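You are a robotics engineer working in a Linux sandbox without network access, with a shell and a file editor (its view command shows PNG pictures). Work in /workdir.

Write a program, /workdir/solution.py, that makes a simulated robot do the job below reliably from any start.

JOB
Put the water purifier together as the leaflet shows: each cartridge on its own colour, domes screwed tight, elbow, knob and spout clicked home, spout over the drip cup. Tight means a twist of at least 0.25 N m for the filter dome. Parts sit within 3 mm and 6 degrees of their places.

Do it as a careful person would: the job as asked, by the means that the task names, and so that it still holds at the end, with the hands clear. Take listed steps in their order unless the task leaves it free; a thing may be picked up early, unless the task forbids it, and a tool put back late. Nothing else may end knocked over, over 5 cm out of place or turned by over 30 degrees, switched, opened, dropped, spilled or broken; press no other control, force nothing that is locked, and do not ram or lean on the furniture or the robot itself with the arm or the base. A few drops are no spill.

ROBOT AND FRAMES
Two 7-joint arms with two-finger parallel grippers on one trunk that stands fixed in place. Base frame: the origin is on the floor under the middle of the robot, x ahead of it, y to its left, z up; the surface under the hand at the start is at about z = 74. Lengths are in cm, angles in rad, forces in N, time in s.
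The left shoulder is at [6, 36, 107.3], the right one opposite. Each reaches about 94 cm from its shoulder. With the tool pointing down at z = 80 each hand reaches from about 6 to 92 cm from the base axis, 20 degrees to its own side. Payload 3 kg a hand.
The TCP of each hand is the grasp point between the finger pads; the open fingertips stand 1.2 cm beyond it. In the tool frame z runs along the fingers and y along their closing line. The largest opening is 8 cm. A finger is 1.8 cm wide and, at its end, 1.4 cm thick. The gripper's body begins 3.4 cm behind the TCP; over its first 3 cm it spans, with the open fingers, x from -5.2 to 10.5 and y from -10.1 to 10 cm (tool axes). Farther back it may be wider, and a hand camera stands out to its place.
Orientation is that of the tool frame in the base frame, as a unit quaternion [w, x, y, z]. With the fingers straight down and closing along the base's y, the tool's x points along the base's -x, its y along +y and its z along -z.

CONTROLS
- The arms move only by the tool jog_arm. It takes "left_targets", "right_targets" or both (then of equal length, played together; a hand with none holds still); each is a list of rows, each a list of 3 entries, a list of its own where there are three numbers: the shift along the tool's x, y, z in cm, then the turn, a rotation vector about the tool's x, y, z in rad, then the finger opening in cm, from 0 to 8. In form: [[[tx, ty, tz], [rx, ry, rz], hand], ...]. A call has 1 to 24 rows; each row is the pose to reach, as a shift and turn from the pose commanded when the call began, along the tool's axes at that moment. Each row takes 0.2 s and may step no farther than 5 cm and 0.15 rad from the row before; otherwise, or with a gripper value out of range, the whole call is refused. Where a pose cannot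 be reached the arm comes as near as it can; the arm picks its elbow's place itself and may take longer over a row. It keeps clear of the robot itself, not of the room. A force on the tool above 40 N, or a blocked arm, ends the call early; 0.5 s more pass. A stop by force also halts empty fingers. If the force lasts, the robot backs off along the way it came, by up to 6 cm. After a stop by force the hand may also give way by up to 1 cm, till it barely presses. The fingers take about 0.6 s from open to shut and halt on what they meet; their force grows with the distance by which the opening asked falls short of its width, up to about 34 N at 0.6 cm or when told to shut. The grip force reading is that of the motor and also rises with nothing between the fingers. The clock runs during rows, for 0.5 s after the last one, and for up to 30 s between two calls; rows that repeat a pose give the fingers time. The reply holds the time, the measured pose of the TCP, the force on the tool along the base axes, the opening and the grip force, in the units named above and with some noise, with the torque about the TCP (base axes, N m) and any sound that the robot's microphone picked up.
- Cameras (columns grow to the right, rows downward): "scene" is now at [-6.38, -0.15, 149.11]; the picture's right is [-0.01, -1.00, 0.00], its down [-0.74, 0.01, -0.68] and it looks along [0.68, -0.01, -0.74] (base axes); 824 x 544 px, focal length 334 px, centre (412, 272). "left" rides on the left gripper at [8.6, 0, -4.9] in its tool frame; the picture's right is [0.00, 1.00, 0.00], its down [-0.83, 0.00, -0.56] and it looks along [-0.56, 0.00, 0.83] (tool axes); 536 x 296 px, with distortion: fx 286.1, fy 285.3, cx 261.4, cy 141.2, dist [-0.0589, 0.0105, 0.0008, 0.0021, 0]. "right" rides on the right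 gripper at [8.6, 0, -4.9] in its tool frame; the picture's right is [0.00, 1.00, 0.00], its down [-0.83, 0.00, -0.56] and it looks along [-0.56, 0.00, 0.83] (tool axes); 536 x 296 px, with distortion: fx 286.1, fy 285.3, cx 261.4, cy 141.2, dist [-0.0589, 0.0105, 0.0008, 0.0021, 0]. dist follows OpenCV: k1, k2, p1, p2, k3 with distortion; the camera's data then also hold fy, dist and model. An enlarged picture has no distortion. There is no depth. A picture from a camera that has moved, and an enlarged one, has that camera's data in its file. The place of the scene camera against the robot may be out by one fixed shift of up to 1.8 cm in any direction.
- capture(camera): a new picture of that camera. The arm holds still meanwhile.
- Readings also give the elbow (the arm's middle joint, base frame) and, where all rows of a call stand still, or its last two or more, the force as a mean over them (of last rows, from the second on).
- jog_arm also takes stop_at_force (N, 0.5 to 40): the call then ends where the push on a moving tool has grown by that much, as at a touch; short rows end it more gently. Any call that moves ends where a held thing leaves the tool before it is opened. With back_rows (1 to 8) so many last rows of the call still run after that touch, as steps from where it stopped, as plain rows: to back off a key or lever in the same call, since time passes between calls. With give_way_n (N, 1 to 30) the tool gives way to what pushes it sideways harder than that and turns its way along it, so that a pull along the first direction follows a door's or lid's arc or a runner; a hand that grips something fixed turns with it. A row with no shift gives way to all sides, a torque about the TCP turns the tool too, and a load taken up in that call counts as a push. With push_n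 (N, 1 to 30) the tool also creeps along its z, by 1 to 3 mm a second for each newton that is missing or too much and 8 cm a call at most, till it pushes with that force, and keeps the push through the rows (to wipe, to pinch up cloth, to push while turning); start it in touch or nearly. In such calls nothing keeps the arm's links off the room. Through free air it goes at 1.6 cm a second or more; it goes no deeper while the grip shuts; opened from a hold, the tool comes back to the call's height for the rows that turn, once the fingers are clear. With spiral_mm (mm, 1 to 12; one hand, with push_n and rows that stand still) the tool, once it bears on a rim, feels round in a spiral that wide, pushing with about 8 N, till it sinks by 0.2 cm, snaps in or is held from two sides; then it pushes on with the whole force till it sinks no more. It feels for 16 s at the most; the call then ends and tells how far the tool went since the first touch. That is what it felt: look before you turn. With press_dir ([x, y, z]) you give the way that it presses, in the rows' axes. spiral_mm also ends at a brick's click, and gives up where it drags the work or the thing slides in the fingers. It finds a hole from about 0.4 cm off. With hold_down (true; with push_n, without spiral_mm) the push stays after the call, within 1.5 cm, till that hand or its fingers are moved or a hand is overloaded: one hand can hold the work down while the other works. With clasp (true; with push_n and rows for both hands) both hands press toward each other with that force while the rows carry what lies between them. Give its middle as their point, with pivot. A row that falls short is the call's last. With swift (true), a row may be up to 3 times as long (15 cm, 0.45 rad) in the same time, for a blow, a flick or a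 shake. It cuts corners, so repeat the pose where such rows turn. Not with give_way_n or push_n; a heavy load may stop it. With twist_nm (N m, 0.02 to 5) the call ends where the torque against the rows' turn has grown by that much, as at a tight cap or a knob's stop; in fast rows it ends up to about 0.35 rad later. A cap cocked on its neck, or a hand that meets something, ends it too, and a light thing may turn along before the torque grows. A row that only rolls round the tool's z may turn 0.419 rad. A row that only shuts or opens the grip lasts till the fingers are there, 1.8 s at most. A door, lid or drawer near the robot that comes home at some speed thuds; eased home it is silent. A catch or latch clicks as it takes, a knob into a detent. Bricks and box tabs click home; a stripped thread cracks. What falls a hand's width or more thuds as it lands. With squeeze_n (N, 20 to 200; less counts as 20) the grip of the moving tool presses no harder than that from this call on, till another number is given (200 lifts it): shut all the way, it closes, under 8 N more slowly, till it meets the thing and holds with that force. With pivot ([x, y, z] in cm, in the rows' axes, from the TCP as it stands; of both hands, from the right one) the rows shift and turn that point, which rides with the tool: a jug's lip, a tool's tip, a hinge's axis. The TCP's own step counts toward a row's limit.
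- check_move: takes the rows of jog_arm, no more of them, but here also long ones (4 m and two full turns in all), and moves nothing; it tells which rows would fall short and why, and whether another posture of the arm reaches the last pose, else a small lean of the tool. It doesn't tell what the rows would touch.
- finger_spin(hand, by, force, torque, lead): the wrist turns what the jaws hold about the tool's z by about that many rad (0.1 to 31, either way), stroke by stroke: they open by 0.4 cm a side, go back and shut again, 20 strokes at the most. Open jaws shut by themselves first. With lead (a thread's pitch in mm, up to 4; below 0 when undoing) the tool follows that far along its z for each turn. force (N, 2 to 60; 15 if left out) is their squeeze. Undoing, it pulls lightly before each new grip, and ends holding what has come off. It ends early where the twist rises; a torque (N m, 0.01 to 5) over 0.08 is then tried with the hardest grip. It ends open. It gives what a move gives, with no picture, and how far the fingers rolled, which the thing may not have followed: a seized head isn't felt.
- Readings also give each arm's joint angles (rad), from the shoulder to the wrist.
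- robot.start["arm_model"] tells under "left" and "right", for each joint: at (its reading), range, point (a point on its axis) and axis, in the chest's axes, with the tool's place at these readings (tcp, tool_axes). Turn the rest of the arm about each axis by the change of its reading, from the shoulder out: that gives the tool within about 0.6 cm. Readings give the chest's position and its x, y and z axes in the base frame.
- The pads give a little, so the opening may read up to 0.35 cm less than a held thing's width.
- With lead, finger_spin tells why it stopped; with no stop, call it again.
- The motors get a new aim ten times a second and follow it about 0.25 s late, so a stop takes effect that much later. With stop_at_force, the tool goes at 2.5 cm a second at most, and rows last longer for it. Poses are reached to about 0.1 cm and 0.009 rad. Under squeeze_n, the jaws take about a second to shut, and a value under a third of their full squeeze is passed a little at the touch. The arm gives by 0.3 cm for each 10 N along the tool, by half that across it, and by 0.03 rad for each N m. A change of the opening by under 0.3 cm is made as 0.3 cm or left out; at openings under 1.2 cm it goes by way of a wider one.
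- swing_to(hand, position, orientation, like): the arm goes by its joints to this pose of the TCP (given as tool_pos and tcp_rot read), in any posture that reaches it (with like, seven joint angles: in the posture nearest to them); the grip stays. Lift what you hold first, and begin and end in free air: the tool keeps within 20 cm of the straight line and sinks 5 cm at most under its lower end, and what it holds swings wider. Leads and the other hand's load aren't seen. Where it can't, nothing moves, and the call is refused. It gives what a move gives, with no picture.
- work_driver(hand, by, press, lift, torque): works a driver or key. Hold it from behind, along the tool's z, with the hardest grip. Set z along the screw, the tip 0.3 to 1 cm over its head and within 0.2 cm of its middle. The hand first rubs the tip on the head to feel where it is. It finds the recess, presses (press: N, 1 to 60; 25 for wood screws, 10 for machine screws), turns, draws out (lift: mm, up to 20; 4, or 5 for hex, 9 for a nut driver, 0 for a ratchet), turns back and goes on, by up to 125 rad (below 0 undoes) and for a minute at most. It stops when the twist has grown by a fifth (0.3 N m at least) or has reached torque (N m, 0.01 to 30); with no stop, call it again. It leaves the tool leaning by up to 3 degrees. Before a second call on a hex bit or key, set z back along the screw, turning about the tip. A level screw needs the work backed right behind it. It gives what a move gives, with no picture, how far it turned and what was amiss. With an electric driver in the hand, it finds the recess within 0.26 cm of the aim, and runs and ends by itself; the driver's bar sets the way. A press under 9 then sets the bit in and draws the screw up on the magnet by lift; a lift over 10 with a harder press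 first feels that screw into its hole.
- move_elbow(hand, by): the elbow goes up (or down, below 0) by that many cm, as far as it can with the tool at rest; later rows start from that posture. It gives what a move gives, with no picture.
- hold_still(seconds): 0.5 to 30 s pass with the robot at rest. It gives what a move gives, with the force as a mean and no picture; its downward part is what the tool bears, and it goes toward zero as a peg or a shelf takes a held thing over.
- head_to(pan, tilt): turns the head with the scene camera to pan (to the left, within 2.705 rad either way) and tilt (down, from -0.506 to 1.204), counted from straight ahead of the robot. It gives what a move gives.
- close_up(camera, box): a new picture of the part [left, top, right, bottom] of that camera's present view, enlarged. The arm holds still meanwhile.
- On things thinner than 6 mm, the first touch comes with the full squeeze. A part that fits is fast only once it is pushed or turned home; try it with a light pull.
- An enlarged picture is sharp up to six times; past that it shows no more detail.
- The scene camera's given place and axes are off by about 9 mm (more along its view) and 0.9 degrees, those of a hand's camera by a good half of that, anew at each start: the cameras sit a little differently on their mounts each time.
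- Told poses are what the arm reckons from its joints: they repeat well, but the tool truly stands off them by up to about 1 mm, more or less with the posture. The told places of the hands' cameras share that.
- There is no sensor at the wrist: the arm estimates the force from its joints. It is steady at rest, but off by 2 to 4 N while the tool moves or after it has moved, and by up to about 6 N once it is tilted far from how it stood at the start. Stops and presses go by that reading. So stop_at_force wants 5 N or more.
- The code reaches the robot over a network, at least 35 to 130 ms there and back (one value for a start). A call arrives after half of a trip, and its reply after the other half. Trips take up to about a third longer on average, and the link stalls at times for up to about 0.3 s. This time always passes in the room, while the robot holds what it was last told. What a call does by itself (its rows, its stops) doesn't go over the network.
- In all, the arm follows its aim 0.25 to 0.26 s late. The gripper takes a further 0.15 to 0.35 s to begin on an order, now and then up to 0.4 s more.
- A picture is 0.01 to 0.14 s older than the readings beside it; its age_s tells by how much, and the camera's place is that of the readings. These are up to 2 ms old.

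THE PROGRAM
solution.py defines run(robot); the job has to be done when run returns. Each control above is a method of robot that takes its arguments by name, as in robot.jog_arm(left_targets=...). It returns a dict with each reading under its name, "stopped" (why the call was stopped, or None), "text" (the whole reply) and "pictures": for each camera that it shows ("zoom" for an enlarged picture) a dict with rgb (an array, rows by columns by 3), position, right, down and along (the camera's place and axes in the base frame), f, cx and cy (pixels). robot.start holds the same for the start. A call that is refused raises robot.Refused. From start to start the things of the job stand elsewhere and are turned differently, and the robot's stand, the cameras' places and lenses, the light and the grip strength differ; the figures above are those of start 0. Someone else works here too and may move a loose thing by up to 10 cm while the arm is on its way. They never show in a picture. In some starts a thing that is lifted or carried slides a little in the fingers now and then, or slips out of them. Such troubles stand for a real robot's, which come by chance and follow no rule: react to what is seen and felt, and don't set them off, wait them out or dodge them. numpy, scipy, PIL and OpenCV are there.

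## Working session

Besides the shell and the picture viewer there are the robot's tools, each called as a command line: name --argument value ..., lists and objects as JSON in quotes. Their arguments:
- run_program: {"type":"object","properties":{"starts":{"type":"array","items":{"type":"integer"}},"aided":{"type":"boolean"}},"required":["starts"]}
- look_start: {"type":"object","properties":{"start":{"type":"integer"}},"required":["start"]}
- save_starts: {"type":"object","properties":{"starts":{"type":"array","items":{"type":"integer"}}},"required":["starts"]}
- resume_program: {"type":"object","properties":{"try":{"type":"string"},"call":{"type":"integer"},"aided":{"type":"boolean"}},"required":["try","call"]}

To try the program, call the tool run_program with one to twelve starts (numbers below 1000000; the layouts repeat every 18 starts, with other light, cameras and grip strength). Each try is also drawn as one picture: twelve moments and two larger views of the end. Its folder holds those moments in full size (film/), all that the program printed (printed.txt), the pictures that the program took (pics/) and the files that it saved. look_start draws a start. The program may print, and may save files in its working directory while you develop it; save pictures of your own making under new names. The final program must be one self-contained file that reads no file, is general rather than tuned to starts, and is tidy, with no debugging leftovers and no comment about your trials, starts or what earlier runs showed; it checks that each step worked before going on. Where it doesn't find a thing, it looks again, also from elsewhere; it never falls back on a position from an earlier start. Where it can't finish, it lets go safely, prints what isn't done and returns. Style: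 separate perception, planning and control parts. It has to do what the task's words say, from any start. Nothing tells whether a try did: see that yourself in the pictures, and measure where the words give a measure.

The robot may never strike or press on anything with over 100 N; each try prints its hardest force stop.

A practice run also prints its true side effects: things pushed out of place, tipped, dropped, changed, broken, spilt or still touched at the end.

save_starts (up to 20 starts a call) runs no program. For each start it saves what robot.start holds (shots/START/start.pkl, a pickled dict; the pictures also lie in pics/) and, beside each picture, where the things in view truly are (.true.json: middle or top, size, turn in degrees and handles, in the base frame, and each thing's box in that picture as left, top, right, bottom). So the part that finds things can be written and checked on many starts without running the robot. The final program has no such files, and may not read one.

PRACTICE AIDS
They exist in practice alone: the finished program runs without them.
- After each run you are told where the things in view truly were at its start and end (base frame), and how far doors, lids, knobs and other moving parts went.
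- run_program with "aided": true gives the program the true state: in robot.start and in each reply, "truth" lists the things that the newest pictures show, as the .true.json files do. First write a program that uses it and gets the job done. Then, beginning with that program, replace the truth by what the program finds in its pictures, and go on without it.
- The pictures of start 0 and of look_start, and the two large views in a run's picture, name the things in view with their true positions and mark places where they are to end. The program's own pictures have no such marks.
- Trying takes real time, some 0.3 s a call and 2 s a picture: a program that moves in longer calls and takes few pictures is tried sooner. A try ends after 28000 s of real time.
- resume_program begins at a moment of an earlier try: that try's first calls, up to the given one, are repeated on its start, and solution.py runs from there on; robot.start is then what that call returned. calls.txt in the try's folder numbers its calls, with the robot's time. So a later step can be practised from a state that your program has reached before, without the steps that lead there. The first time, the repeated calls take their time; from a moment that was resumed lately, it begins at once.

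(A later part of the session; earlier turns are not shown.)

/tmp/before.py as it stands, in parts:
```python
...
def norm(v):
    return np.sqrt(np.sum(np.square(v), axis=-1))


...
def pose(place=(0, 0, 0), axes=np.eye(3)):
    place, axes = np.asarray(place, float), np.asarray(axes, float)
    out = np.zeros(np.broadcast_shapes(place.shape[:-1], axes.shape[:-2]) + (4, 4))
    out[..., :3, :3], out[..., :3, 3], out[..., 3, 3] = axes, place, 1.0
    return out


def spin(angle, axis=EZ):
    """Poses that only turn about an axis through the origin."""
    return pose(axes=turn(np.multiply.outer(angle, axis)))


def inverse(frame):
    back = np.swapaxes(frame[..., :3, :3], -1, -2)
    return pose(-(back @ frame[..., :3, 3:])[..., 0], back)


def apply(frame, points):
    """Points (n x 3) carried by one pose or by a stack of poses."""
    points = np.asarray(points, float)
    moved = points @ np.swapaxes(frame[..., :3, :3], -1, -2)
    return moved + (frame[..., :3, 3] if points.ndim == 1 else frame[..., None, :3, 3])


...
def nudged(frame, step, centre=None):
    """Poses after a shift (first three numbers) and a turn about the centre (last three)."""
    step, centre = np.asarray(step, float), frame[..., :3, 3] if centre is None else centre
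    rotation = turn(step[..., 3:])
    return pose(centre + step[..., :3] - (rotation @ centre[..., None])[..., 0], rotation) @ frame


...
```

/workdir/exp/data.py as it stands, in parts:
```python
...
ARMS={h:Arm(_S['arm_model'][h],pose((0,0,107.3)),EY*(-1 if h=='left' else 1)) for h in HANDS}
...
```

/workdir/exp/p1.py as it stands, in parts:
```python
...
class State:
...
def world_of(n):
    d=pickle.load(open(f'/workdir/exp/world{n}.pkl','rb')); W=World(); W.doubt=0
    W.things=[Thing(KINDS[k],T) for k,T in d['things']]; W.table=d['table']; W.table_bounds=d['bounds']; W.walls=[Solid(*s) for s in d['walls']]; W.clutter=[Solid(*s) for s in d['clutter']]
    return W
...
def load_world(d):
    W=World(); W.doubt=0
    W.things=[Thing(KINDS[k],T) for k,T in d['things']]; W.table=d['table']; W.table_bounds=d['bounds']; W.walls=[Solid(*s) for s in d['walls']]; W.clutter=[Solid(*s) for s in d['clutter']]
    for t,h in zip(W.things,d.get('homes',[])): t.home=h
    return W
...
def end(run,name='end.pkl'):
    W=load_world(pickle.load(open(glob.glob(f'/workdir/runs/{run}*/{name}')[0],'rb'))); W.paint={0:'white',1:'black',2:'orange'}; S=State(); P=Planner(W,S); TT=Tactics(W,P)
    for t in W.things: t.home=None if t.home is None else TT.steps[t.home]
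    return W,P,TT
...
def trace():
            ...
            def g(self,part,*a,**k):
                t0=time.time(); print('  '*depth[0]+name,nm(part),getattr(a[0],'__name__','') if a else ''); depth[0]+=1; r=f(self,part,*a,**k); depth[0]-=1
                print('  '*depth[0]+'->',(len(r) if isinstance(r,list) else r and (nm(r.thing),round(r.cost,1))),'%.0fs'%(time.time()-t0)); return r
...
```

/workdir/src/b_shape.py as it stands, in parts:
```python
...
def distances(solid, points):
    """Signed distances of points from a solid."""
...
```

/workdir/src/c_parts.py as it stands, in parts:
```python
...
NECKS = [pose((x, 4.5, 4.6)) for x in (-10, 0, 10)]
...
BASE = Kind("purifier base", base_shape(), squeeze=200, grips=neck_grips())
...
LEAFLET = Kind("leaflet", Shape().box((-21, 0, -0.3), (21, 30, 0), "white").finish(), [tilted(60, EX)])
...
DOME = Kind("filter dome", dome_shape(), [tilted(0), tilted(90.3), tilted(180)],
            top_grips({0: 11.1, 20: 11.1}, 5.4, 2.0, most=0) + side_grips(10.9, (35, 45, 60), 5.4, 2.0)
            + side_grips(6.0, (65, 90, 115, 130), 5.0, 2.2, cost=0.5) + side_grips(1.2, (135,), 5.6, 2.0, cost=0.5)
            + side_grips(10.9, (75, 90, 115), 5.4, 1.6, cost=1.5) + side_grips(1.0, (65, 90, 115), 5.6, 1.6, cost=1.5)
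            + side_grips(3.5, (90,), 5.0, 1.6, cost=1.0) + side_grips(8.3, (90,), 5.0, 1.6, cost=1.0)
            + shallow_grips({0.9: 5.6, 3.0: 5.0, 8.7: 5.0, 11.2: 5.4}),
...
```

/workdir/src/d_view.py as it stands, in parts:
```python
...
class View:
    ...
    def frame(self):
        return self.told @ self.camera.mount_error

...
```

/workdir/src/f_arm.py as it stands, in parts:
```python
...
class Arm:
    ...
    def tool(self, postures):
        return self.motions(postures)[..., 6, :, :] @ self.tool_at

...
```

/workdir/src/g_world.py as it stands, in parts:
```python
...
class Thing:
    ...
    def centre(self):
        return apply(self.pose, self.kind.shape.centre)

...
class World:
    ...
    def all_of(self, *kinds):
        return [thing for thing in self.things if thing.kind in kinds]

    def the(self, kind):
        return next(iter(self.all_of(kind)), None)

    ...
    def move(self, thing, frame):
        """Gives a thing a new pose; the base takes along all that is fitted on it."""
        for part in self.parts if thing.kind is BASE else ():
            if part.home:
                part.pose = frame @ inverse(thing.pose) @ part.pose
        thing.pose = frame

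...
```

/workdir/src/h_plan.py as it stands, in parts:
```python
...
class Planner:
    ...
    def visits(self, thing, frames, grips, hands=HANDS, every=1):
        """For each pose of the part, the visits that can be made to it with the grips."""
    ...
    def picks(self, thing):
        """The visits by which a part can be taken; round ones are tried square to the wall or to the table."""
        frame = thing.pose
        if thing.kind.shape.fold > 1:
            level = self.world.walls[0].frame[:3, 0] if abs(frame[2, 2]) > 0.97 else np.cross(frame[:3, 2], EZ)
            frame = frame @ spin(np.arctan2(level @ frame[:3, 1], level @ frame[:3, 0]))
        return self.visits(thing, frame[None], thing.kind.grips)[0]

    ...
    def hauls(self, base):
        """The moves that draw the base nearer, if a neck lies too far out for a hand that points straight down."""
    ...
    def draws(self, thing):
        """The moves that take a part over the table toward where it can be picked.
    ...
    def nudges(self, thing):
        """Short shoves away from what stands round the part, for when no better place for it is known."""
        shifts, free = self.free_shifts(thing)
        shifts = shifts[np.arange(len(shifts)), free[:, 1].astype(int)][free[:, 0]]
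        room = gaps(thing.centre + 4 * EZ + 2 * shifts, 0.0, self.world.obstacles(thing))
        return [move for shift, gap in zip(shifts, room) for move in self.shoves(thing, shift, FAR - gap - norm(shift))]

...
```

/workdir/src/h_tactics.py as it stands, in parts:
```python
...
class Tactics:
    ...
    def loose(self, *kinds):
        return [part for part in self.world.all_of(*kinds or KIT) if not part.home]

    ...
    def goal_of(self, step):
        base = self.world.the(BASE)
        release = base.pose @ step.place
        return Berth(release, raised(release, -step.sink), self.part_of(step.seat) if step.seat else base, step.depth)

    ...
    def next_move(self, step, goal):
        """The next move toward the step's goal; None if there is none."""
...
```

run_program --starts '[206,209]' --aided true

```text
start 206: the program ran to its end; ended at 156 s after 96 calls; force stops 0; side effects: none; picture: runs/048_start206/film.png
truly, at the start (base frame, cm): purifier base middle [73.2, 3.8, 77.1], turned -76.0 degrees; sealing ring middle [51.0, 12.5, 75.7], turned -76.0 degrees; sediment cartridge middle [61.5, 22.4, 78.2], turned 112.0 degrees; cartridge stopper middle [56.3, -9.2, 76.1], turned -76.0 degrees; sealing ring middle [52.8, 5.2, 75.7], turned -76.0 degrees; carbon cartridge middle [53.3, 25.8, 78.2], turned -19.0 degrees; cartridge stopper middle [61.7, -8.0, 75.3], turned -166.0 degrees; sealing ring middle [54.5, -2.1, 75.7], turned -76.0 degrees; mineral cartridge middle [51.8, 36.9, 78.2], turned -67.0 degrees; cartridge stopper middle [72.5, -29.5, 75.3], turned 68.0 degrees; drip cup middle [89.6, -14.9, 74.9], turned 38.0 degrees; drip grid middle [60.7, -33.9, 75.1], turned -59.0 degrees; filter dome middle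 [68.6, -19.3, 80.2], turned -88.0 degrees; filter dome middle [78.0, -18.2, 80.2], turned -84.0 degrees; filter dome middle [82.3, -29.1, 76.7], turned 144.0 degrees; hose elbow middle [45.1, 19.8, 75.0], turned 86.0 degrees
truly, at the end (base frame, cm): purifier base middle [73.2, 3.8, 77.1], turned -76.0 degrees; sealing ring middle [51.0, 12.5, 75.7], turned -76.0 degrees; sediment cartridge middle [61.5, 22.4, 78.2], turned 112.0 degrees; cartridge stopper middle [56.3, -9.2, 76.1], turned -76.0 degrees; sealing ring middle [52.8, 5.2, 75.7], turned -76.0 degrees; carbon cartridge middle [53.3, 25.8, 78.2], turned -19.0 degrees; cartridge stopper middle [61.7, -8.0, 75.3], turned -166.0 degrees; sealing ring middle [54.5, -2.1, 75.7], turned -76.0 degrees; mineral cartridge middle [51.8, 36.9, 78.2], turned -67.0 degrees; cartridge stopper middle [72.5, -29.5, 75.3], turned 68.0 degrees; drip cup middle [89.6, -14.9, 74.9], turned 38.0 degrees; drip grid middle [60.7, -33.9, 75.1], turned -59.0 degrees; filter dome middle [68.6, -19.3, 80.2], turned -88.0 degrees; filter dome middle [78.0, -18.2, 80.2], turned -84.0 degrees; filter dome middle [82.3, -29.1, 76.7], turned 144.0 degrees; hose elbow middle [45.1, 19.8, 75.0], turned 86.0 degrees
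279 s pics 45 missing [] mirages 0 {1: 'black', 0: 'white', 2: 'orange'}

start 209: the program ran to its end; ended at 155 s after 97 calls; force stops 0; side effects: none; picture: runs/048_start209/film.png
truly, at the start (base frame, cm): purifier base middle [72.8, -22.3, 77.1], turned -100.0 degrees; sealing ring middle [57.2, -4.1, 75.7], turned -96.0 degrees; sediment cartridge middle [66.1, 16.2, 78.2], turned 61.0 degrees; cartridge stopper middle [52.7, -40.8, 75.8], turned 17.0 degrees; sealing ring middle [56.4, -11.6, 75.7], turned -96.0 degrees; carbon cartridge middle [72.8, -3.0, 78.2], turned 82.0 degrees; cartridge stopper middle [48.3, -9.6, 75.3], turned 44.0 degrees; sealing ring middle [55.7, -19.1, 75.7], turned -96.0 degrees; mineral cartridge middle [55.9, 4.2, 78.2], turned 1.0 degrees; cartridge stopper middle [75.4, -55.0, 75.3], turned 140.0 degrees; drip cup middle [48.4, -51.8, 74.9], turned -156.0 degrees; drip grid middle [68.7, -50.5, 75.1], turned -30.0 degrees; filter dome middle [67.7, -42.0, 80.2], turned -100.0 degrees; filter dome middle [90.6, -52.2, 76.7], turned 8.0 degrees; filter dome middle [79.5, -47.8, 80.2], turned -123.0 degrees; hose elbow middle [75.7, 11.9, 75.0], turned 83.0 degrees
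truly, at the end (base frame, cm): purifier base middle [72.8, -22.3, 77.1], turned -100.0 degrees; sealing ring middle [57.2, -4.1, 75.7], turned -96.0 degrees; sediment cartridge middle [66.1, 16.2, 78.2], turned 61.0 degrees; cartridge stopper middle [52.7, -40.8, 75.8], turned 17.0 degrees; sealing ring middle [56.4, -11.6, 75.7], turned -96.0 degrees; carbon cartridge middle [72.8, -3.0, 78.2], turned 82.0 degrees; cartridge stopper middle [48.3, -9.6, 75.3], turned 44.0 degrees; sealing ring middle [55.7, -19.1, 75.7], turned -96.0 degrees; mineral cartridge middle [55.9, 4.2, 78.2], turned 1.0 degrees; cartridge stopper middle [75.4, -55.0, 75.3], turned 140.0 degrees; drip cup middle [48.4, -51.8, 74.9], turned -156.0 degrees; drip grid middle [68.7, -50.5, 75.1], turned -30.0 degrees; filter dome middle [67.7, -42.0, 80.2], turned -100.0 degrees; filter dome middle [90.6, -52.2, 76.7], turned 8.0 degrees; filter dome middle [79.5, -47.8, 80.2], turned -123.0 degrees; hose elbow middle [75.7, 11.9, 75.0], turned 83.0 degrees
271 s pics 45 missing [] mirages 0 {1: 'black', 0: 'white', 2: 'orange'}
```

```bash
cd /workdir; ./exp/t <<'EOF'
from p1 import *
import collections
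D=collections.defaultdict(list)
for f in sorted(glob.glob('/workdir/runs/0*/world.pkl')):
    r=f.split('/')[-2]; s=int(r.split('start')[1])
    if int(r[:3])<23: continue
    W=load_world(pickle.load(open(f,'rb'))); b=W.the(BASE)
    ref=D[s%18][0][2] if D[s%18] else [apply(W.table,np.array([x,W.table_bounds[0][1]+5,2.])) for x in (W.table_bounds[0][0]+5,W.table_bounds[0][0]+50)]
    D[s%18].append((r,[round(float(distances(W.walls[0],p)),2) for p in ref],ref))
for k in sorted(D): print(k,[(r[9:],d) for r,d,_ in D[k]])
EOF
```

```text
0 [('54', [5.62, 5.95]), ('72', [5.82, 6.12]), ('144', [5.53, 5.93])]
1 [('55', [6.1, 6.18]), ('91', [6.36, 5.96]), ('109', [6.24, 6.13]), ('127', [6.22, 6.08]), ('109', [6.2, 6.16])]
2 [('92', [5.57, 5.9])]
3 [('93', [5.56, 5.74])]
4 [('76', [6.25, 6.17])]
5 [('59', [5.58, 5.98]), ('113', [5.38, 5.92])]
6 [('42', [5.0, 5.0]), ('42', [4.91, 5.09]), ('42', [5.0, 5.0]), ('60', [5.38, 5.81]), ('114', [5.7, 5.74])]
7 [('97', [5.27, 5.56]), ('115', [5.45, 5.63]), ('133', [5.61, 5.61])]
8 [('62', [5.66, 5.88]), ('98', [5.54, 5.79]), ('134', [5.63, 5.7]), ('206', [5.71, 5.97])]
9 [('63', [5.41, 5.63]), ('81', [5.56, 5.85]), ('99', [5.1, 5.71]), ('135', [5.62, 5.91])]
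10 [('64', [5.62, 5.87]), ('136', [5.59, 5.95])]
11 [('83', [5.71, 5.89]), ('137', [5.71, 5.82]), ('209', [5.67, 5.88])]
12 [('84', [5.42, 5.75]), ('138', [5.46, 5.97])]
13 [('85', [6.04, 5.9]), ('139', [6.19, 6.09])]
14 [('50', [5.0, 5.0]), ('50', [5.1, 4.92]), ('50', [4.9, 5.08]), ('68', [5.86, 5.83]), ('86', [5.77, 6.02]), ('140', [5.88, 5.92])]
15 [('87', [5.52, 5.85]), ('141', [5.35, 5.86])]
16 [('70', [5.62, 5.91]), ('88', [5.82, 6.03]), ('142', [5.94, 5.87])]
17 [('89', [5.72, 6.05]), ('143', [5.69, 6.27])]
```

```bash
cd /workdir; cat exp/ps.py; ./exp/t <<'EOF'
from p1 import *
for r in ['036_start98','041_start134']:
    W,P,TT=end(r); b=W.the(BASE); print(b.centre.round(1),np.degrees(np.arctan2(b.pose[1,0],b.pose[0,0])).round(1))
W,P,TT=end('048_start206','world.pkl'); b=W.the(BASE); print(b.centre.round(1),b.pose[:3,3].round(1))
print([ (m.visit.hand,m.visit.tool[:3,3].round(1),m.berth.rest[:3,3].round(1)) for m in P.hauls(b)])
b.pose=pose((68.4,2.3,74))@spin(np.radians(-59))
print([[round(norm((a.shoulder-(b.pose@n)[:3,3])[:2]),1) for a in ARMS.values()] for n in NECKS])
for step in TT.steps[:11]:
    t=sorted(TT.loose(step.kind),key=lambda t:-t.pose[2,2])[0]; t.pose=TT.goal_of(step).rest; t.home=step
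t=TT.loose(DOME)[0]; goal=TT.goal_of(TT.steps[11]); print(t.centre)
print(len(P.picks(t)),[(v.hand,round(v.cost,1)) for v in P.picks(t)][:10]); ends=P.visits(t,goal.release[None],[g for g in t.kind.grips if g.final])[0]; print([(v.hand,round(v.cost,1)) for v in ends][:10])
trace(); m=TT.next_move(TT.steps[11],goal); print(m and (m.skill,m.berth.rest[:3,3]))
EOF
```

```text
"ps.py run call call ... -> pics/s.png"
import sys,glob,cv2,numpy as np,os
d='/workdir/runs/'+sys.argv[1]; F=sorted(glob.glob(d+'/pics/*.png'),key=lambda f:int(os.path.basename(f).split('_')[0]))[3:]
C=[l.split()[0] for l in open(d+'/calls.txt') if l.split()[3] in('close_up','capture')]; assert len(C)==len(F),(len(C),len(F)); ims=[]
for n in sys.argv[2:]:
    im=cv2.resize(cv2.imread(F[C.index(n)]),(430,236)); cv2.putText(im,n,(3,16),0,.55,(0,255,255),1); ims.append(im)
ims+=[0*ims[0]]*(-len(ims)%3)
cv2.imwrite('/workdir/pics/s.png',np.vstack([np.hstack(ims[i:i+3]) for i in range(0,len(ims),3)]))
o=[int(os.path.basename(f).split('_')[0])-int(c) for f,c in zip(F,C)]; print([(C[i],o[i]) for i in range(1,len(o)) if o[i]!=o[i-1]])
[71.   3.1 77.1] -78.8
[70.9  2.9 77.1] -78.2
[73.2  3.9 77.1] [73.2  3.9 74. ]
[]
[[np.float64(65.2), np.float64(78.4)], [np.float64(73.3), np.float64(77.7)], [np.float64(81.8), np.float64(78.3)]]
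[ 82.304 -29.257  76.578]
4 [('right', np.float64(3.0)), ('right', np.float64(4.5)), ('right', np.float64(3.6)), ('right', np.float64(5.8))]
[('right', np.float64(1.9)), ('right', np.float64(1.9)), ('right', np.float64(1.9)), ('right', np.float64(1.9)), ('right', np.float64(1.8)), ('right', np.float64(1.8)), ('right', np.float64(1.8)), ('right', np.float64(1.8)), ('right', np.float64(1.8)), ('right', np.float64(1.8))]
transfer  dome[82, -29] 
-> (' dome[82, -29]', np.float64(17.0)) 4s
('carry', array([ 82.499, -24.457,  76.835]))
```

```bash
cd /workdir; awk '{printf "%s:%s:%s ", $1,$2,substr($4,1,3)}' runs/047_start206/calls.txt | tr ' ' '\n' | sed -n '85,175p;745,800p' | tr '\n' ' '; echo; diff <(cut -d' ' -f4 runs/048_start206/calls.txt) <(cut -d' ' -f4 runs/047_start206/calls.txt | head -96) | head; python3 exp/ps.py 047_start206 911 913 914 900 902 905
```

```text
85:145.3:swi 86:146.3:swi 87:146.3:clo 88:148.8:jog 89:148.9:clo 90:150.7:jog 91:150.7:clo 92:152.4:swi 93:153.6:swi 94:153.6:clo 95:155.9:jog 96:156.0:clo 97:157.8:jog 98:157.8:clo 99:172.9:jog 100:174.8:jog 101:179.7:jog 102:179.8:clo 103:182.7:jog 104:184.2:swi 105:184.3:clo 106:185.0:clo 107:186.5:jog 108:186.5:clo 109:189.1:jog 110:189.2:clo 111:201.6:jog 112:201.6:clo 113:203.8:jog 114:203.9:clo 115:206.9:jog 116:208.2:jog 117:209.4:jog 118:211.1:jog 119:211.2:clo 120:211.5:clo 121:215.4:jog 122:218.1:jog 123:218.2:clo 124:219.6:jog 125:221.3:jog 126:222.5:jog 127:224.2:jog 128:225.8:jog 129:228.8:jog 130:228.8:clo 131:231.1:jog 132:231.1:clo 133:233.4:jog 134:235.2:jog 135:238.8:jog 136:240.5:jog 137:241.7:jog 138:243.2:jog 139:244.4:jog 140:244.5:clo 141:244.6:clo 142:244.7:clo 143:244.8:clo 144:248.9:jog 145:249.0:clo 146:249.1:clo 147:249.2:clo 148:249.3:clo 149:252.3:jog 150:252.4:clo 151:254.6:jog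 152:254.7:clo 153:256.9:jog 154:258.7:jog 155:261.5:jog 156:263.2:jog 157:264.4:jog 158:265.9:jog 159:267.9:jog 160:268.0:clo 161:268.2:clo 162:268.3:clo 163:268.4:clo 164:272.5:jog 165:272.6:clo 166:272.7:clo 167:272.8:clo 168:272.9:clo 169:276.1:jog 170:276.2:clo 171:278.4:jog 172:278.4:clo 173:280.7:jog 174:282.5:jog 175:285.1:jog 745:1094.4:jog 746:1096.2:jog 747:1097.0:jog 748:1097.7:jog 749:1098.5:jog 750:1099.2:jog 751:1100.0:jog 752:1100.7:jog 753:1101.4:jog 754:1102.2:jog 755:1103.5:jog 756:1105.0:jog 757:1106.1:jog 758:1107.0:jog 759:1110.7:jog 760:1110.8:clo 761:1115.1:jog 762:1115.2:clo 763:1115.3:clo 764:1119.6:jog 765:1119.7:clo 766:1124.8:jog 767:1124.9:clo 768:1125.6:clo 769:1127.5:jog 770:1128.3:jog 771:1129.0:jog 772:1130.8:swi 773:1132.2:swi 774:1133.6:swi 775:1134.5:swi 776:1134.6:cap 777:1134.7:clo 778:1134.7:clo 779:1134.8:clo 780:1134.9:clo 781:1134.9:clo 782:1135.0:clo 783:1135.0:clo 784:1135.1:clo 785:1135.2:clo 786:1139.7:swi 787:1141.2:swi 788:1142.7:swi 789:1144.1:swi 790:1145.5:swi 791:1145.5:clo 792:1148.1:jog 793:1148.1:clo 794:1148.8:clo 795:1149.9:jog 796:1150.7:jog 797:1151.4:jog 798:1156.6:jog 799:1158.3:jog 800:1158.4:cap 
83,84c83,86
< jog_arm
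< jog_arm
---
> swing_to
> swing_to
> swing_to
> swing_to
92,93d93
< close_up
[('6', 1), ('22', 2), ('30', 4), ('37', 5), ('43', 6), ('48', 7), ('55', 8), ('61', 9), ('66', 10), ('74', 12), ('76', 13), ('87', 14), ('89', 15), ('98', 16), ('102', 17), ('105', 18), ('112', 19), ('123', 20), ('130', 21), ('140', 22), ('152', 23), ('162', 24), ('180', 25), ('190', 26), ('205', 27), ('215', 28), ('222', 29), ('240', 30), ('251', 31), ('269', 32), ('285', 33), ('309', 34), ('329', 35), ('356', 36), ('378', 37), ('406', 38), ('436', 39), ('458', 40), ('487', 41), ('518', 42), ('543', 43), ('567', 44), ('597', 45), ('673', 47), ('699', 48), ('760', 49), ('767', 50)]
```

View /workdir/pics/s.png

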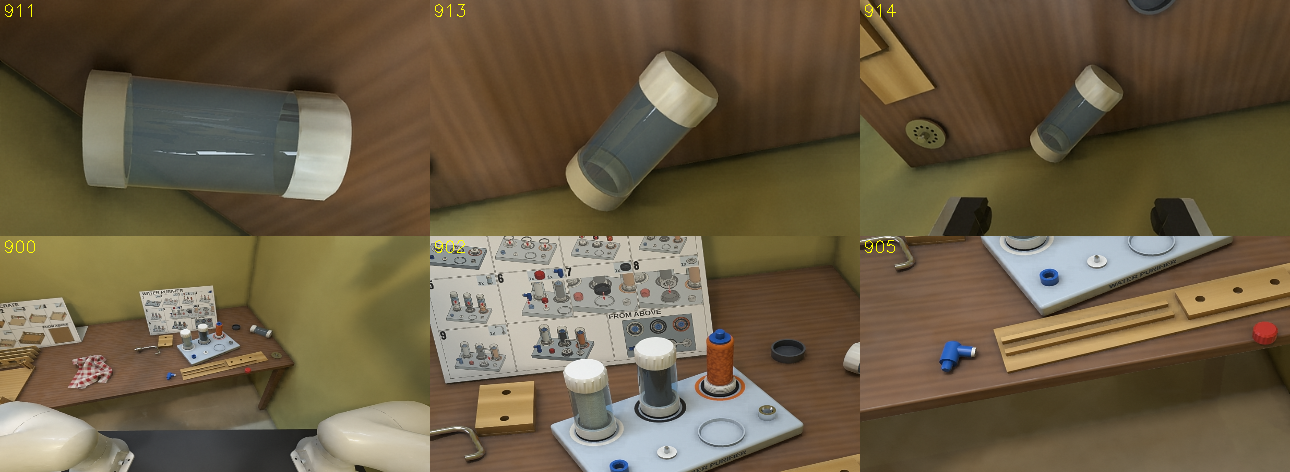

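```bash
cd /workdir; ./exp/t <<'EOF'
from p1 import *
W,P,TT=end('048_start206','world.pkl'); b=W.the(BASE)
print([(c.frame[:3,3].round(0).tolist(),c.half.round(1).tolist()) for c in W.clutter if c.frame[1,3]<30])
b.pose=pose((68.4,2.3,74))@spin(np.radians(-59)); B=b.pose
for step in TT.steps[:11]:
    t=sorted(TT.loose(step.kind),key=lambda t:-t.pose[2,2])[0]; t.pose=TT.goal_of(step).rest; t.home=step
t=TT.loose(DOME)[0]
W2=end('041_start134','world.pkl')[0]; T0=[d for d in W2.all_of(DOME) if abs(d.pose[2,2])<.5][0].pose
rng=np.random.default_rng(0)
for i in range(14):
    t.pose=nudged(T0,rng.normal(size=6)*[.08,.08,.03,.005,.005,.01],apply(T0,DOME.shape.centre))@spin(rng.random()*6)
    W.move(b,nudged(B,rng.normal(size=6)*[.08,.08,0,0,0,.007],B[:3,3])); goal=TT.goal_of(TT.steps[11])
    t0=time.time(); pk=P.picks(t); ends=P.visits(t,goal.release[None],[g for g in t.kind.grips if g.final])[0]; t1=time.time()
    print(len(pk),[[g is v.grip for g in DOME.grips].index(True) for v in pk],len(ends),'%.1f'%(t1-t0),end=' ')
    m=TT.next_move(TT.steps[11],goal); print(m and (m.skill,m.berth.rest[:3,3].round()),'%.1f'%(time.time()-t1), len(P.draws(t)), len(P.nudges(t)))
EOF
sed -n '/^Grip = /,$p' src/c_parts.py
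```

```text
[]
12 [48, 58, 60, 70, 22, 60, 70, 57, 59, 61, 69, 71] 22 0.2 ('carry', array([ 82., -24.,  77.])) 4.5 2 1
12 [48, 58, 60, 70, 22, 60, 70, 57, 59, 61, 69, 71] 22 0.1 ('carry', array([ 82., -24.,  77.])) 3.8 2 1
13 [48, 58, 60, 70, 22, 58, 60, 70, 57, 59, 61, 69, 71] 22 0.1 ('carry', array([ 82., -24.,  77.])) 4.1 2 1
12 [48, 58, 60, 70, 22, 60, 70, 57, 59, 61, 69, 71] 22 0.1 ('carry', array([ 82., -24.,  77.])) 3.7 2 1
12 [48, 58, 60, 70, 22, 60, 70, 57, 59, 61, 69, 71] 22 0.1 ('carry', array([ 82., -24.,  77.])) 3.7 2 1
17 [48, 58, 60, 68, 70, 22, 58, 60, 70, 22, 57, 59, 61, 67, 69, 71, 71] 22 0.1 ('carry', array([ 82., -24.,  77.])) 4.0 2 1
13 [48, 58, 60, 70, 22, 34, 60, 70, 57, 59, 61, 69, 71] 22 0.1 ('carry', array([ 82., -24.,  77.])) 4.6 2 1
12 [48, 58, 60, 70, 22, 60, 70, 57, 59, 61, 69, 71] 22 0.1 ('carry', array([ 82., -24.,  77.])) 4.2 2 1
13 [48, 58, 60, 70, 22, 58, 60, 70, 57, 59, 61, 69, 71] 22 0.1 ('carry', array([ 82., -24.,  77.])) 4.3 2 1
12 [48, 58, 60, 70, 22, 60, 70, 57, 59, 61, 69, 71] 22 0.1 ('carry', array([ 82., -24.,  77.])) 4.4 2 1
14 [48, 58, 60, 70, 22, 58, 60, 70, 22, 57, 59, 61, 69, 71] 22 0.1 ('carry', array([ 82., -24.,  77.])) 4.3 2 1
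10 [48, 58, 60, 22, 60, 70, 57, 59, 61, 71] 22 0.1 ('carry', array([ 82., -24.,  77.])) 4.1 2 1
8 [48, 60, 22, 60, 70, 59, 61, 71] 0 0.1 None 0.3 2 1
12 [48, 58, 60, 70, 22, 60, 70, 57, 59, 61, 69, 71] 22 0.1 ('carry', array([ 82., -24.,  77.])) 4.0 2 1
Grip = namedtuple("Grip", "frame width opening back cost final")
SHUT = Grip(np.eye(4), 0.0, 0.0, 0.0, 0.0, False)
DOWN = pose(axes=np.diag([-1.0, 1.0, -1.0]))


def grip(height, lean, width, room, final=False, cost=0.0, out=0.0, side=0.0, bearing=0, back=0.0):
    """A grip across the part's axis, from which the hand leans by so many degrees; below 0, with its camera under."""
    frame = spin(np.radians(bearing)) @ pose((out * np.sign(lean), side, height)) @ spin(np.radians(lean), EY) @ DOWN
    return Grip(frame, width, min(width + room, 8.0), back, cost, final)


def top_grips(heights, width, room, most=25):
    """Grips from above; heights gives the TCP's height for each lean."""
    return [grip(height, sign * lean, width, room, lean <= most, back=1.5 * (lean > 15))
            for lean, height in heights.items() for sign in ((1, -1) if lean else (1,))]


def side_grips(height, leans, width, room, **rest):
    return [grip(height, sign * lean, width, room, **rest) for lean in leans for sign in (1, -1)]


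def shallow_grips(widths):
    """Grips with the very fingertips on a lying cylinder, for a hand that has to tip away from a wall."""
    return [each for height, width in widths.items()
            for each in side_grips(height, (50, 70, 90, 110, 130), width, 1.1, out=0.75, back=3.0, cost=2.5)]


def lying_grips(rest, point, across, width, height):
    """Grips from above, only for moving a part that lies so: across a point of it, with the TCP that high over it."""
    side = unit((rest[:3, :3] @ across) * (1, 1, 0))
    place = inverse(rest) @ pose(apply(rest, np.array(point, float)), np.column_stack([np.cross(side, EZ), side, EZ]))
    grips = [grip(height + 0.008 * abs(lean), lean, width, 1.3, cost=1.5, bearing=bearing)
             for bearing in (0, 180) for lean in (0, -22, 25, 45)]
    return [each._replace(frame=place @ each.frame) for each in grips]


def rim_grips(tilts, height, width):
    """Grips for turning a low round part that lies so tilted: across it at that height, with the pads' corners."""
    grips = []
    for tilt, bearing, lean in itertools.product(tilts, (0, 180), (-26, 0, 30, 55)):
        frame = pose(height * EZ) @ tilted(-tilt) @ tilted(bearing, EZ) @ tilted(lean) @ DOWN
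        frame = frame @ pose((0.45 * np.sign(lean), 0, -0.7))
        grips += [Grip(frame, width, width + 1.4, 0.0, 1.5, False)] * (tilt < 180 or not bearing)
    return grips


def tilted(degrees, axis=EY):
    return spin(np.radians(degrees), axis)


class Kind:
    """A kind of part: its shape, the ways it lies on a flat top, and its grips."""

    def __init__(self, name, shape, rests=(np.eye(4),), grips=(), squeeze=20, usual=1, flops=(), plug=False,
                 reversible=False, slack=0.0):
        self.name, self.shape, self.grips, self.squeeze = name, shape, list(grips), squeeze
        self.slack = slack                                                # how far the fingers may graze its support
        self.plug = plug                                                  # it can stand in a hole
        self.rests = [self.grounded(rest) for rest in rests]
        self.usual_rests = self.rests[:usual]                             # the others come about only by a fall
        self.flops = [(self.grounded(tilted(tilt)), self.rests[index])    # let go so tilted, it tips into that rest
                      for tilt, index in dict(flops).items()]
        self.symmetries = spin(np.arange(24 if shape.fold > 1 else 1) * np.pi / 12)
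        if reversible:
            self.symmetries = np.vstack([self.symmetries, pose(2 * shape.centre) @ tilted(180) @ self.symmetries])

    def grounded(self, rest):
        """The pose moved so that the part's middle is over the origin and its lowest point at height 0."""
        return pose((*-apply(rest, self.shape.centre)[:2], -apply(rest, self.shape.hull)[:, 2].min())) @ rest

    def headings(self, rest, step):
        """The turns about the vertical that make a rest pose look different."""
        fold = self.shape.fold if abs(rest[2, 2]) > 0.999 else 1
        return spin(np.arange(0, 2 * np.pi / fold - 1e-6, step))


def cartridge_kind(colour, side_colour):
    grips = top_grips({0: 7.3, 20: 7.3}, 3.7, 2.0) + side_grips(6.6, (45, 60, 90), 3.7, 2.0, cost=0.3)
    grips += side_grips(7.8, (35, 50, 65), 3.7, 1.0, cost=2.5) + shallow_grips({7.4: 3.7, 4.25: 3.7})
    return Kind(f"{colour} cartridge", cartridge_shape(colour, side_colour), [tilted(0), tilted(90)], grips,
                reversible=True)


def elbow_grips():
    grips = []
    for (bearing, side), shy in itertools.product(((90, -0.875), (-90, 0.875)), (0, 0.3)):
        place = dict(width=3.85, room=1.4, bearing=bearing, side=side)
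        grips += [grip(2.6, 0, final=True, **place)] * (not shy)
        grips += [grip(2.3, lean, out=0.7 + shy, final=lean in (-38, -45), cost=0.5 + 3 * shy, **place)
                  for lean in (65, 45, -38, -45, -55)]
        grips += [grip(2.2, lean, out=0.6 + shy, cost=3 * shy, **place) for lean in (90, -90, 115, -70)]
    for lying in ELBOW_RESTS:
        grips += lying_grips(lying, (2.15, 0, 2.2), EZ, 1.6, 0.35) + lying_grips(lying, (0, 0, 0.35), EX, 2.1, 0.35)
        grips += lying_grips(lying, (0, 0, 1.05), EZ, 4.5, 0.35)
    return grips


def spout_grips():
    grips = []
    for bearing in (0, 180):
        grips.append(Grip(pose((0.3, 0, 9.3)) @ tilted(bearing, EZ) @ DOWN, 0.9, 3.0, 0.0, 0.0, True))
        grips += [grip(4.6, lean, 0.9, 2.2, out=0.3, bearing=bearing + 90, back=4.0)
                  for lean in (-45, -55, -65, 70, 100, -100, 125)]
    for lying in SPOUT_RESTS:
        grips += lying_grips(lying, (3.4, 0, 10.5), EZ, 0.9, 0.9) + lying_grips(lying, (0, 0, 7.2), EX, 0.9, 0.5)
        grips += lying_grips(lying, (0, 0, 1.45), EX, 2.3, 0.1)
    return grips


def neck_grips():
    grips = [grip(0.1, lean, 4.5, 2.0, bearing=bearing) for bearing in range(0, 360, 30) for lean in (0, -20, 20)]
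    return [each._replace(frame=neck @ each.frame) for neck in NECKS for each in grips]


ELBOW_RESTS = [tilted(90 * side, EX) @ tilted(-5 * side, EZ) for side in (1, -1)]
SPOUT_RESTS = [tilted(99, EX), tilted(-99, EX)]
RING_PERCHES = [pose((aside - RING_RADIUS, 0, 0)) @ tilted(tilt) @ pose(RING_RADIUS * EX)
                for aside in (0.4, 0.9, 1.5) for tilt in (0, 10, 20)]
BASE = Kind("purifier base", base_shape(), squeeze=200, grips=neck_grips())
BOARD = Kind("board", board_shape())
BLOCK = Kind("block", holed(Shape().box((-4, -5.5, 0), (4, 5.5, 2.17), "wood"), BLOCK_HOLES))
LEAFLET = Kind("leaflet", Shape().box((-21, 0, -0.3), (21, 30, 0), "white").finish(), [tilted(60, EX)])
RING = Kind("sealing ring", ring_shape(), squeeze=200, slack=0.6,
            grips=[grip(1.5 if lean else 1.27, lean, 0.45, 0.85, not lean, 3.0 * bool(lean), -0.2, side)
                   for side in (RING_RADIUS, -RING_RADIUS) for lean in (0, -22, 22)])
CARTRIDGES = {colour: cartridge_kind(colour, side)
              for colour, side in (("white", "felt"), ("black", "black"), ("orange", "orange"))}
STOPPER = Kind("stopper", stopper_shape(), [tilted(0), tilted(43), tilted(127), tilted(180)],
               top_grips({0: 1.75, 20: 1.98, 40: 2.0}, 1.3, 1.5, most=40)
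               + side_grips(0.2, (82, 97, 112, 135), 3.0, 1.6, out=0.35, cost=0.5) + rim_grips((127, 180), 0.2, 3.0),
               squeeze=200, usual=3, flops={62: 1, 72: 1, 140: 2})
DOME = Kind("filter dome", dome_shape(), [tilted(0), tilted(90.3), tilted(180)],
            top_grips({0: 11.1, 20: 11.1}, 5.4, 2.0, most=0) + side_grips(10.9, (35, 45, 60), 5.4, 2.0)
            + side_grips(6.0, (65, 90, 115, 130), 5.0, 2.2, cost=0.5) + side_grips(1.2, (135,), 5.6, 2.0, cost=0.5)
            + side_grips(10.9, (75, 90, 115), 5.4, 1.6, cost=1.5) + side_grips(1.0, (65, 90, 115), 5.6, 1.6, cost=1.5)
            + side_grips(3.5, (90,), 5.0, 1.6, cost=1.0) + side_grips(8.3, (90,), 5.0, 1.6, cost=1.0)
            + shallow_grips({0.9: 5.6, 3.0: 5.0, 8.7: 5.0, 11.2: 5.4}),
            squeeze=200, usual=2)
KNOB = Kind("knob", knob_shape(), [tilted(0), tilted(90), tilted(180)],
            top_grips({0: 1.45, 12: 1.6, 25: 1.7, 45: 1.7}, 2.9, 1.6) + rim_grips((90, 180), 0.75, 2.9)
            + lying_grips(tilted(90), (0, 0, 0.98), EZ, 1.95, 0.5), squeeze=200, flops={20: 0, 35: 0, 110: 1})
ELBOW = Kind("hose elbow", elbow_shape(), ELBOW_RESTS, elbow_grips(), squeeze=200, usual=2, plug=True)
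CUP = Kind("drip cup", cup_shape(), [tilted(0), tilted(90), tilted(180)],
           top_grips({0: 1.95, 12: 2.1, 25: 2.2, 45: 1.7}, 5.4, 1.6) + rim_grips((90, 180), 0.65, 5.4),
           flops={25: 0, 45: 0, 95: 1})
GRID = Kind("drip grid", grid_shape(), [tilted(0), tilted(151)],
            top_grips({0: 2.45, 12: 2.62, 25: 2.7, 45: 2.55}, 1.2, 1.8) + rim_grips((151,), 0.75, 5.4),
            squeeze=200, flops={62: 0, 74: 0})
SPOUT = Kind("spout", spout_shape(), SPOUT_RESTS, spout_grips(), squeeze=200, usual=2, plug=True)
BARE_METAL = (GRID, SPOUT)                # they have no colour of their own to be told by
KIT = [*CARTRIDGES.values(), *[DOME] * 3, *[RING] * 3, ELBOW, *[STOPPER] * 3, KNOB, CUP, GRID, SPOUT]
```

```bash
cd /workdir; awk '{printf "%s:%s ", $1,substr($4,1,1)}' runs/047_start206/calls.txt | tr ' ' '\n' | sed -n '175,215p' | tr '\n' ' '; python3 exp/ps.py 047_start206 112 114 123 130 132 140 150 152 160 170 172 180 >/dev/null; awk '{printf "%s:%.0f%s ", $1,$2,substr($4,1,2)}' runs/047_start209/calls.txt | tr ' ' '\n' | sed -n '285,450p' | tr '\n' ' '
```

```text
175:j 176:j 177:j 178:j 179:j 180:c 181:c 182:c 183:c 184:j 185:c 186:c 187:c 188:c 189:j 190:c 191:j 192:c 193:j 194:j 195:j 196:j 197:j 198:j 199:j 200:c 201:c 202:c 203:c 204:j 205:c 206:c 207:c 208:c 209:j 210:c 211:j 212:c 213:c 214:j 215:c 285:381cl 286:383jo 287:383cl 288:384cl 289:386jo 290:386cl 291:389jo 292:389cl 293:392jo 294:393jo 295:394jo 296:396jo 297:396cl 298:396cl 299:400jo 300:400cl 301:402jo 302:402cl 303:402cl 304:403jo 305:406jo 306:410jo 307:411jo 308:412jo 309:414jo 310:415jo 311:416jo 312:417cl 313:419jo 314:419cl 315:419cl 316:424jo 317:424cl 318:426jo 319:426cl 320:427cl 321:429jo 322:429cl 323:432jo 324:432cl 325:435jo 326:436jo 327:437jo 328:439jo 329:439cl 330:440cl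 331:443jo 332:443cl 333:445jo 334:445cl 335:445cl 336:446jo 337:447jo 338:449jo 339:450jo 340:450cl 341:450cl 342:451jo 343:453jo 344:472jo 345:473jo 346:474jo 347:476jo 348:477jo 349:478jo 350:480sw 351:482sw 352:484sw 353:484sw 354:484ca 355:485cl 356:485cl 357:485cl 358:485cl 359:485cl 360:485cl 361:491jo 362:491cl 363:494jo 364:494cl 365:497jo 366:497cl 367:500jo 368:500cl 369:505jo 370:510jo 371:512sw 372:512sw 373:512cl 374:517jo 375:522jo 376:522cl 377:526jo 378:526cl 379:528jo 380:529cl 381:530sw 382:532sw 383:533sw 384:533cl 385:537jo 386:537cl 387:541jo 388:541cl 389:545jo 390:545cl 391:549jo 392:553jo 393:553cl 394:556jo 395:556cl 396:565jo 397:567sw 398:569sw 399:571sw 400:572sw 401:572cl 402:578jo 403:578cl 404:578cl 405:584jo 406:585jo 407:585cl 408:588jo 409:588cl 410:590jo 411:592jo 412:593jo 413:595jo 414:595cl 415:596cl 416:599jo 417:599cl 418:600jo 419:600cl 420:600cl 421:601jo 422:602jo 423:604jo 424:604jo 425:604cl 426:605cl 427:606jo 428:606jo 429:608jo 430:624jo 431:628jo 432:633jo 433:634jo 434:636jo 435:638jo 436:639jo 437:640jo 438:641jo 439:641jo 440:646jo 441:646ca 442:646cl 443:646cl 444:646cl 445:646cl 446:646cl 447:646cl 448:654jo 449:654cl 450:658jo 
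```

View /workdir/pics/s.png

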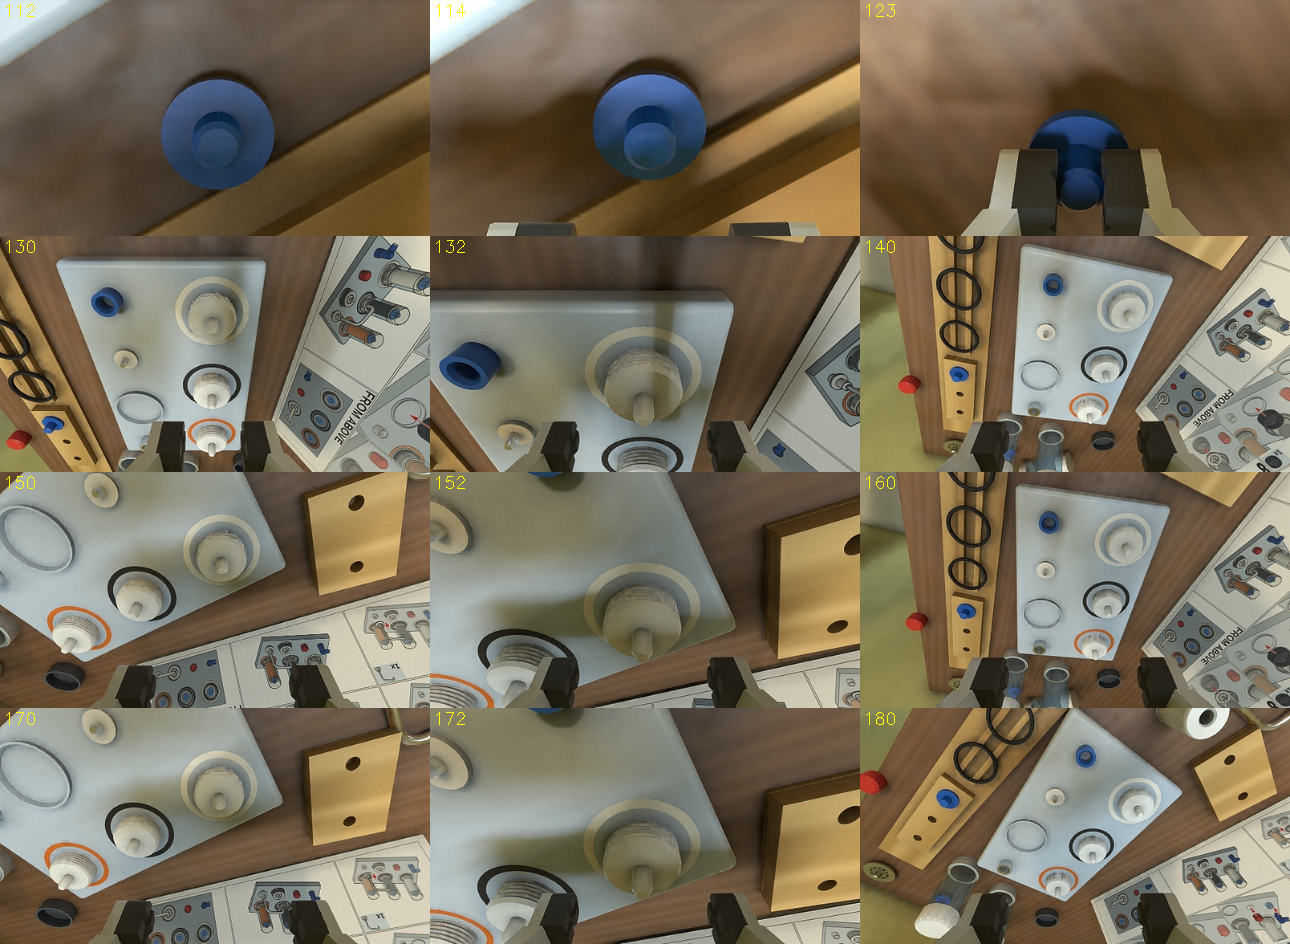

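```bash
cd /workdir; python3 exp/ps.py 047_start209 329 332 334 335 340 341 357 394 408 414 419 420 425 426 443 >/dev/null; awk '{printf "%s:%.0f%s ", $1,$2,substr($4,1,2)}' runs/047_start209/calls.txt | tr ' ' '\n' | sed -n '450,490p' | tr '\n' ' '; ./exp/t <<'EOF'
from p1 import *
for n in range(18):
    W=world_of(n); b=W.the(BASE); L=W.the(LEAFLET)
    print(n,[float(min(round(norm((a.shoulder-(b.pose@k)[:3,3])[:2]),1) for a in ARMS.values())) for k in NECKS], (inverse(b.pose)@L.pose)[:3,3].round(1))
EOF
```

```text
450:658jo 451:659sw 452:659cl 453:663jo 454:663cl 455:665jo 456:665cl 457:668jo 458:668cl 459:668cl 460:672jo 461:672cl 462:673jo 463:673cl 464:676jo 465:677jo 466:679jo 467:680jo 468:681jo 469:682jo 470:682cl 471:686jo 472:687cl 473:687cl 474:702jo 475:702cl 476:705jo 477:705cl 478:705cl 479:720jo 480:721jo 481:722jo 482:727jo 483:728jo 484:728ca 485:728cl 486:728cl 487:728cl 488:728cl 489:728cl 490:728cl 0 [76.6, 78.0, 76.4] [-1.7 13.9  0.2]
1 [54.1, 50.7, 49.1] [-0.3 14.2  0.2]
2 [71.7, 67.9, 65.3] [-7.6 18.9  0.2]
3 [64.7, 60.8, 58.0] [-4.  20.6  0.2]
4 [65.2, 61.7, 59.7] [-10.6  17.7   0.2]
5 [59.7, 57.2, 56.5] [-1.6 18.2  0.2]
6 [62.8, 61.1, 61.0] [-1.6 18.2  0.2]
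7 [61.3, 57.3, 54.8] [-5.1 19.7  0.2]
8 [72.5, 78.2, 80.5] [-10.   15.6   0.2]
9 [67.8, 73.0, 69.8] [-5.1 19.2  0.2]
10 [64.1, 60.5, 58.5] [-8.4 15.9  0.2]
11 [76.4, 72.4, 69.6] [-9.5 18.2  0.2]
12 [62.2, 67.4, 65.5] [-2.8 19.5  0.2]
13 [52.2, 48.8, 47.3] [-11.1  15.6   0.2]
14 [63.2, 60.1, 58.5] [-3.5 17.2  0.2]
15 [60.8, 57.2, 55.2] [-0.2 16.7  0.2]
16 [70.0, 66.7, 64.7] [-3.1 20.6  0.3]
17 [72.1, 68.7, 66.7] [-5.3 18.7  0.2]Traceback (most recent call last):
  File "/workdir/exp/ps.py", line 6, in <module>
    im=cv2.resize(cv2.imread(F[C.index(n)]),(430,236)); cv2.putText(im,n,(3,16),0,.55,(0,255,255),1); ims.append(im)
                               ~~~~~~~^^^
ValueError: '394' is not in list
```

```bash
cd /workdir; python3 exp/ps.py 047_start209 329 332 335 340 341 357 408 414 419 420 425 426 443 463 470 472 478 486 >/dev/null
```

```text
Traceback (most recent call last):
  File "/workdir/exp/ps.py", line 6, in <module>
    im=cv2.resize(cv2.imread(F[C.index(n)]),(430,236)); cv2.putText(im,n,(3,16),0,.55,(0,255,255),1); ims.append(im)
                               ~~~~~~~^^^
ValueError: '408' is not in list
```

```bash
cd /workdir; sed -n '392,396p;406,409p' runs/047_start209/calls.txt | cut -c1-200; awk 'NF>4' runs/047_start209/calls.txt | cut -c1-200 | sed -n '1,200p' | tail -22
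```

```text
392 553.3 s jog_arm
393 553.3 s close_up
394 556.4 s jog_arm
395 556.4 s close_up
396 565.3 s jog_arm
406 585.0 s jog_arm
407 585.0 s close_up
408 588.0 s jog_arm
409 588.1 s close_up
```

```bash
cd /workdir; python3 exp/ps.py 047_start209 329 332 335 340 341 357 409 414 419 420 425 426 443 463 470 472 478 486 >/dev/null
```

```text
(no output)
```

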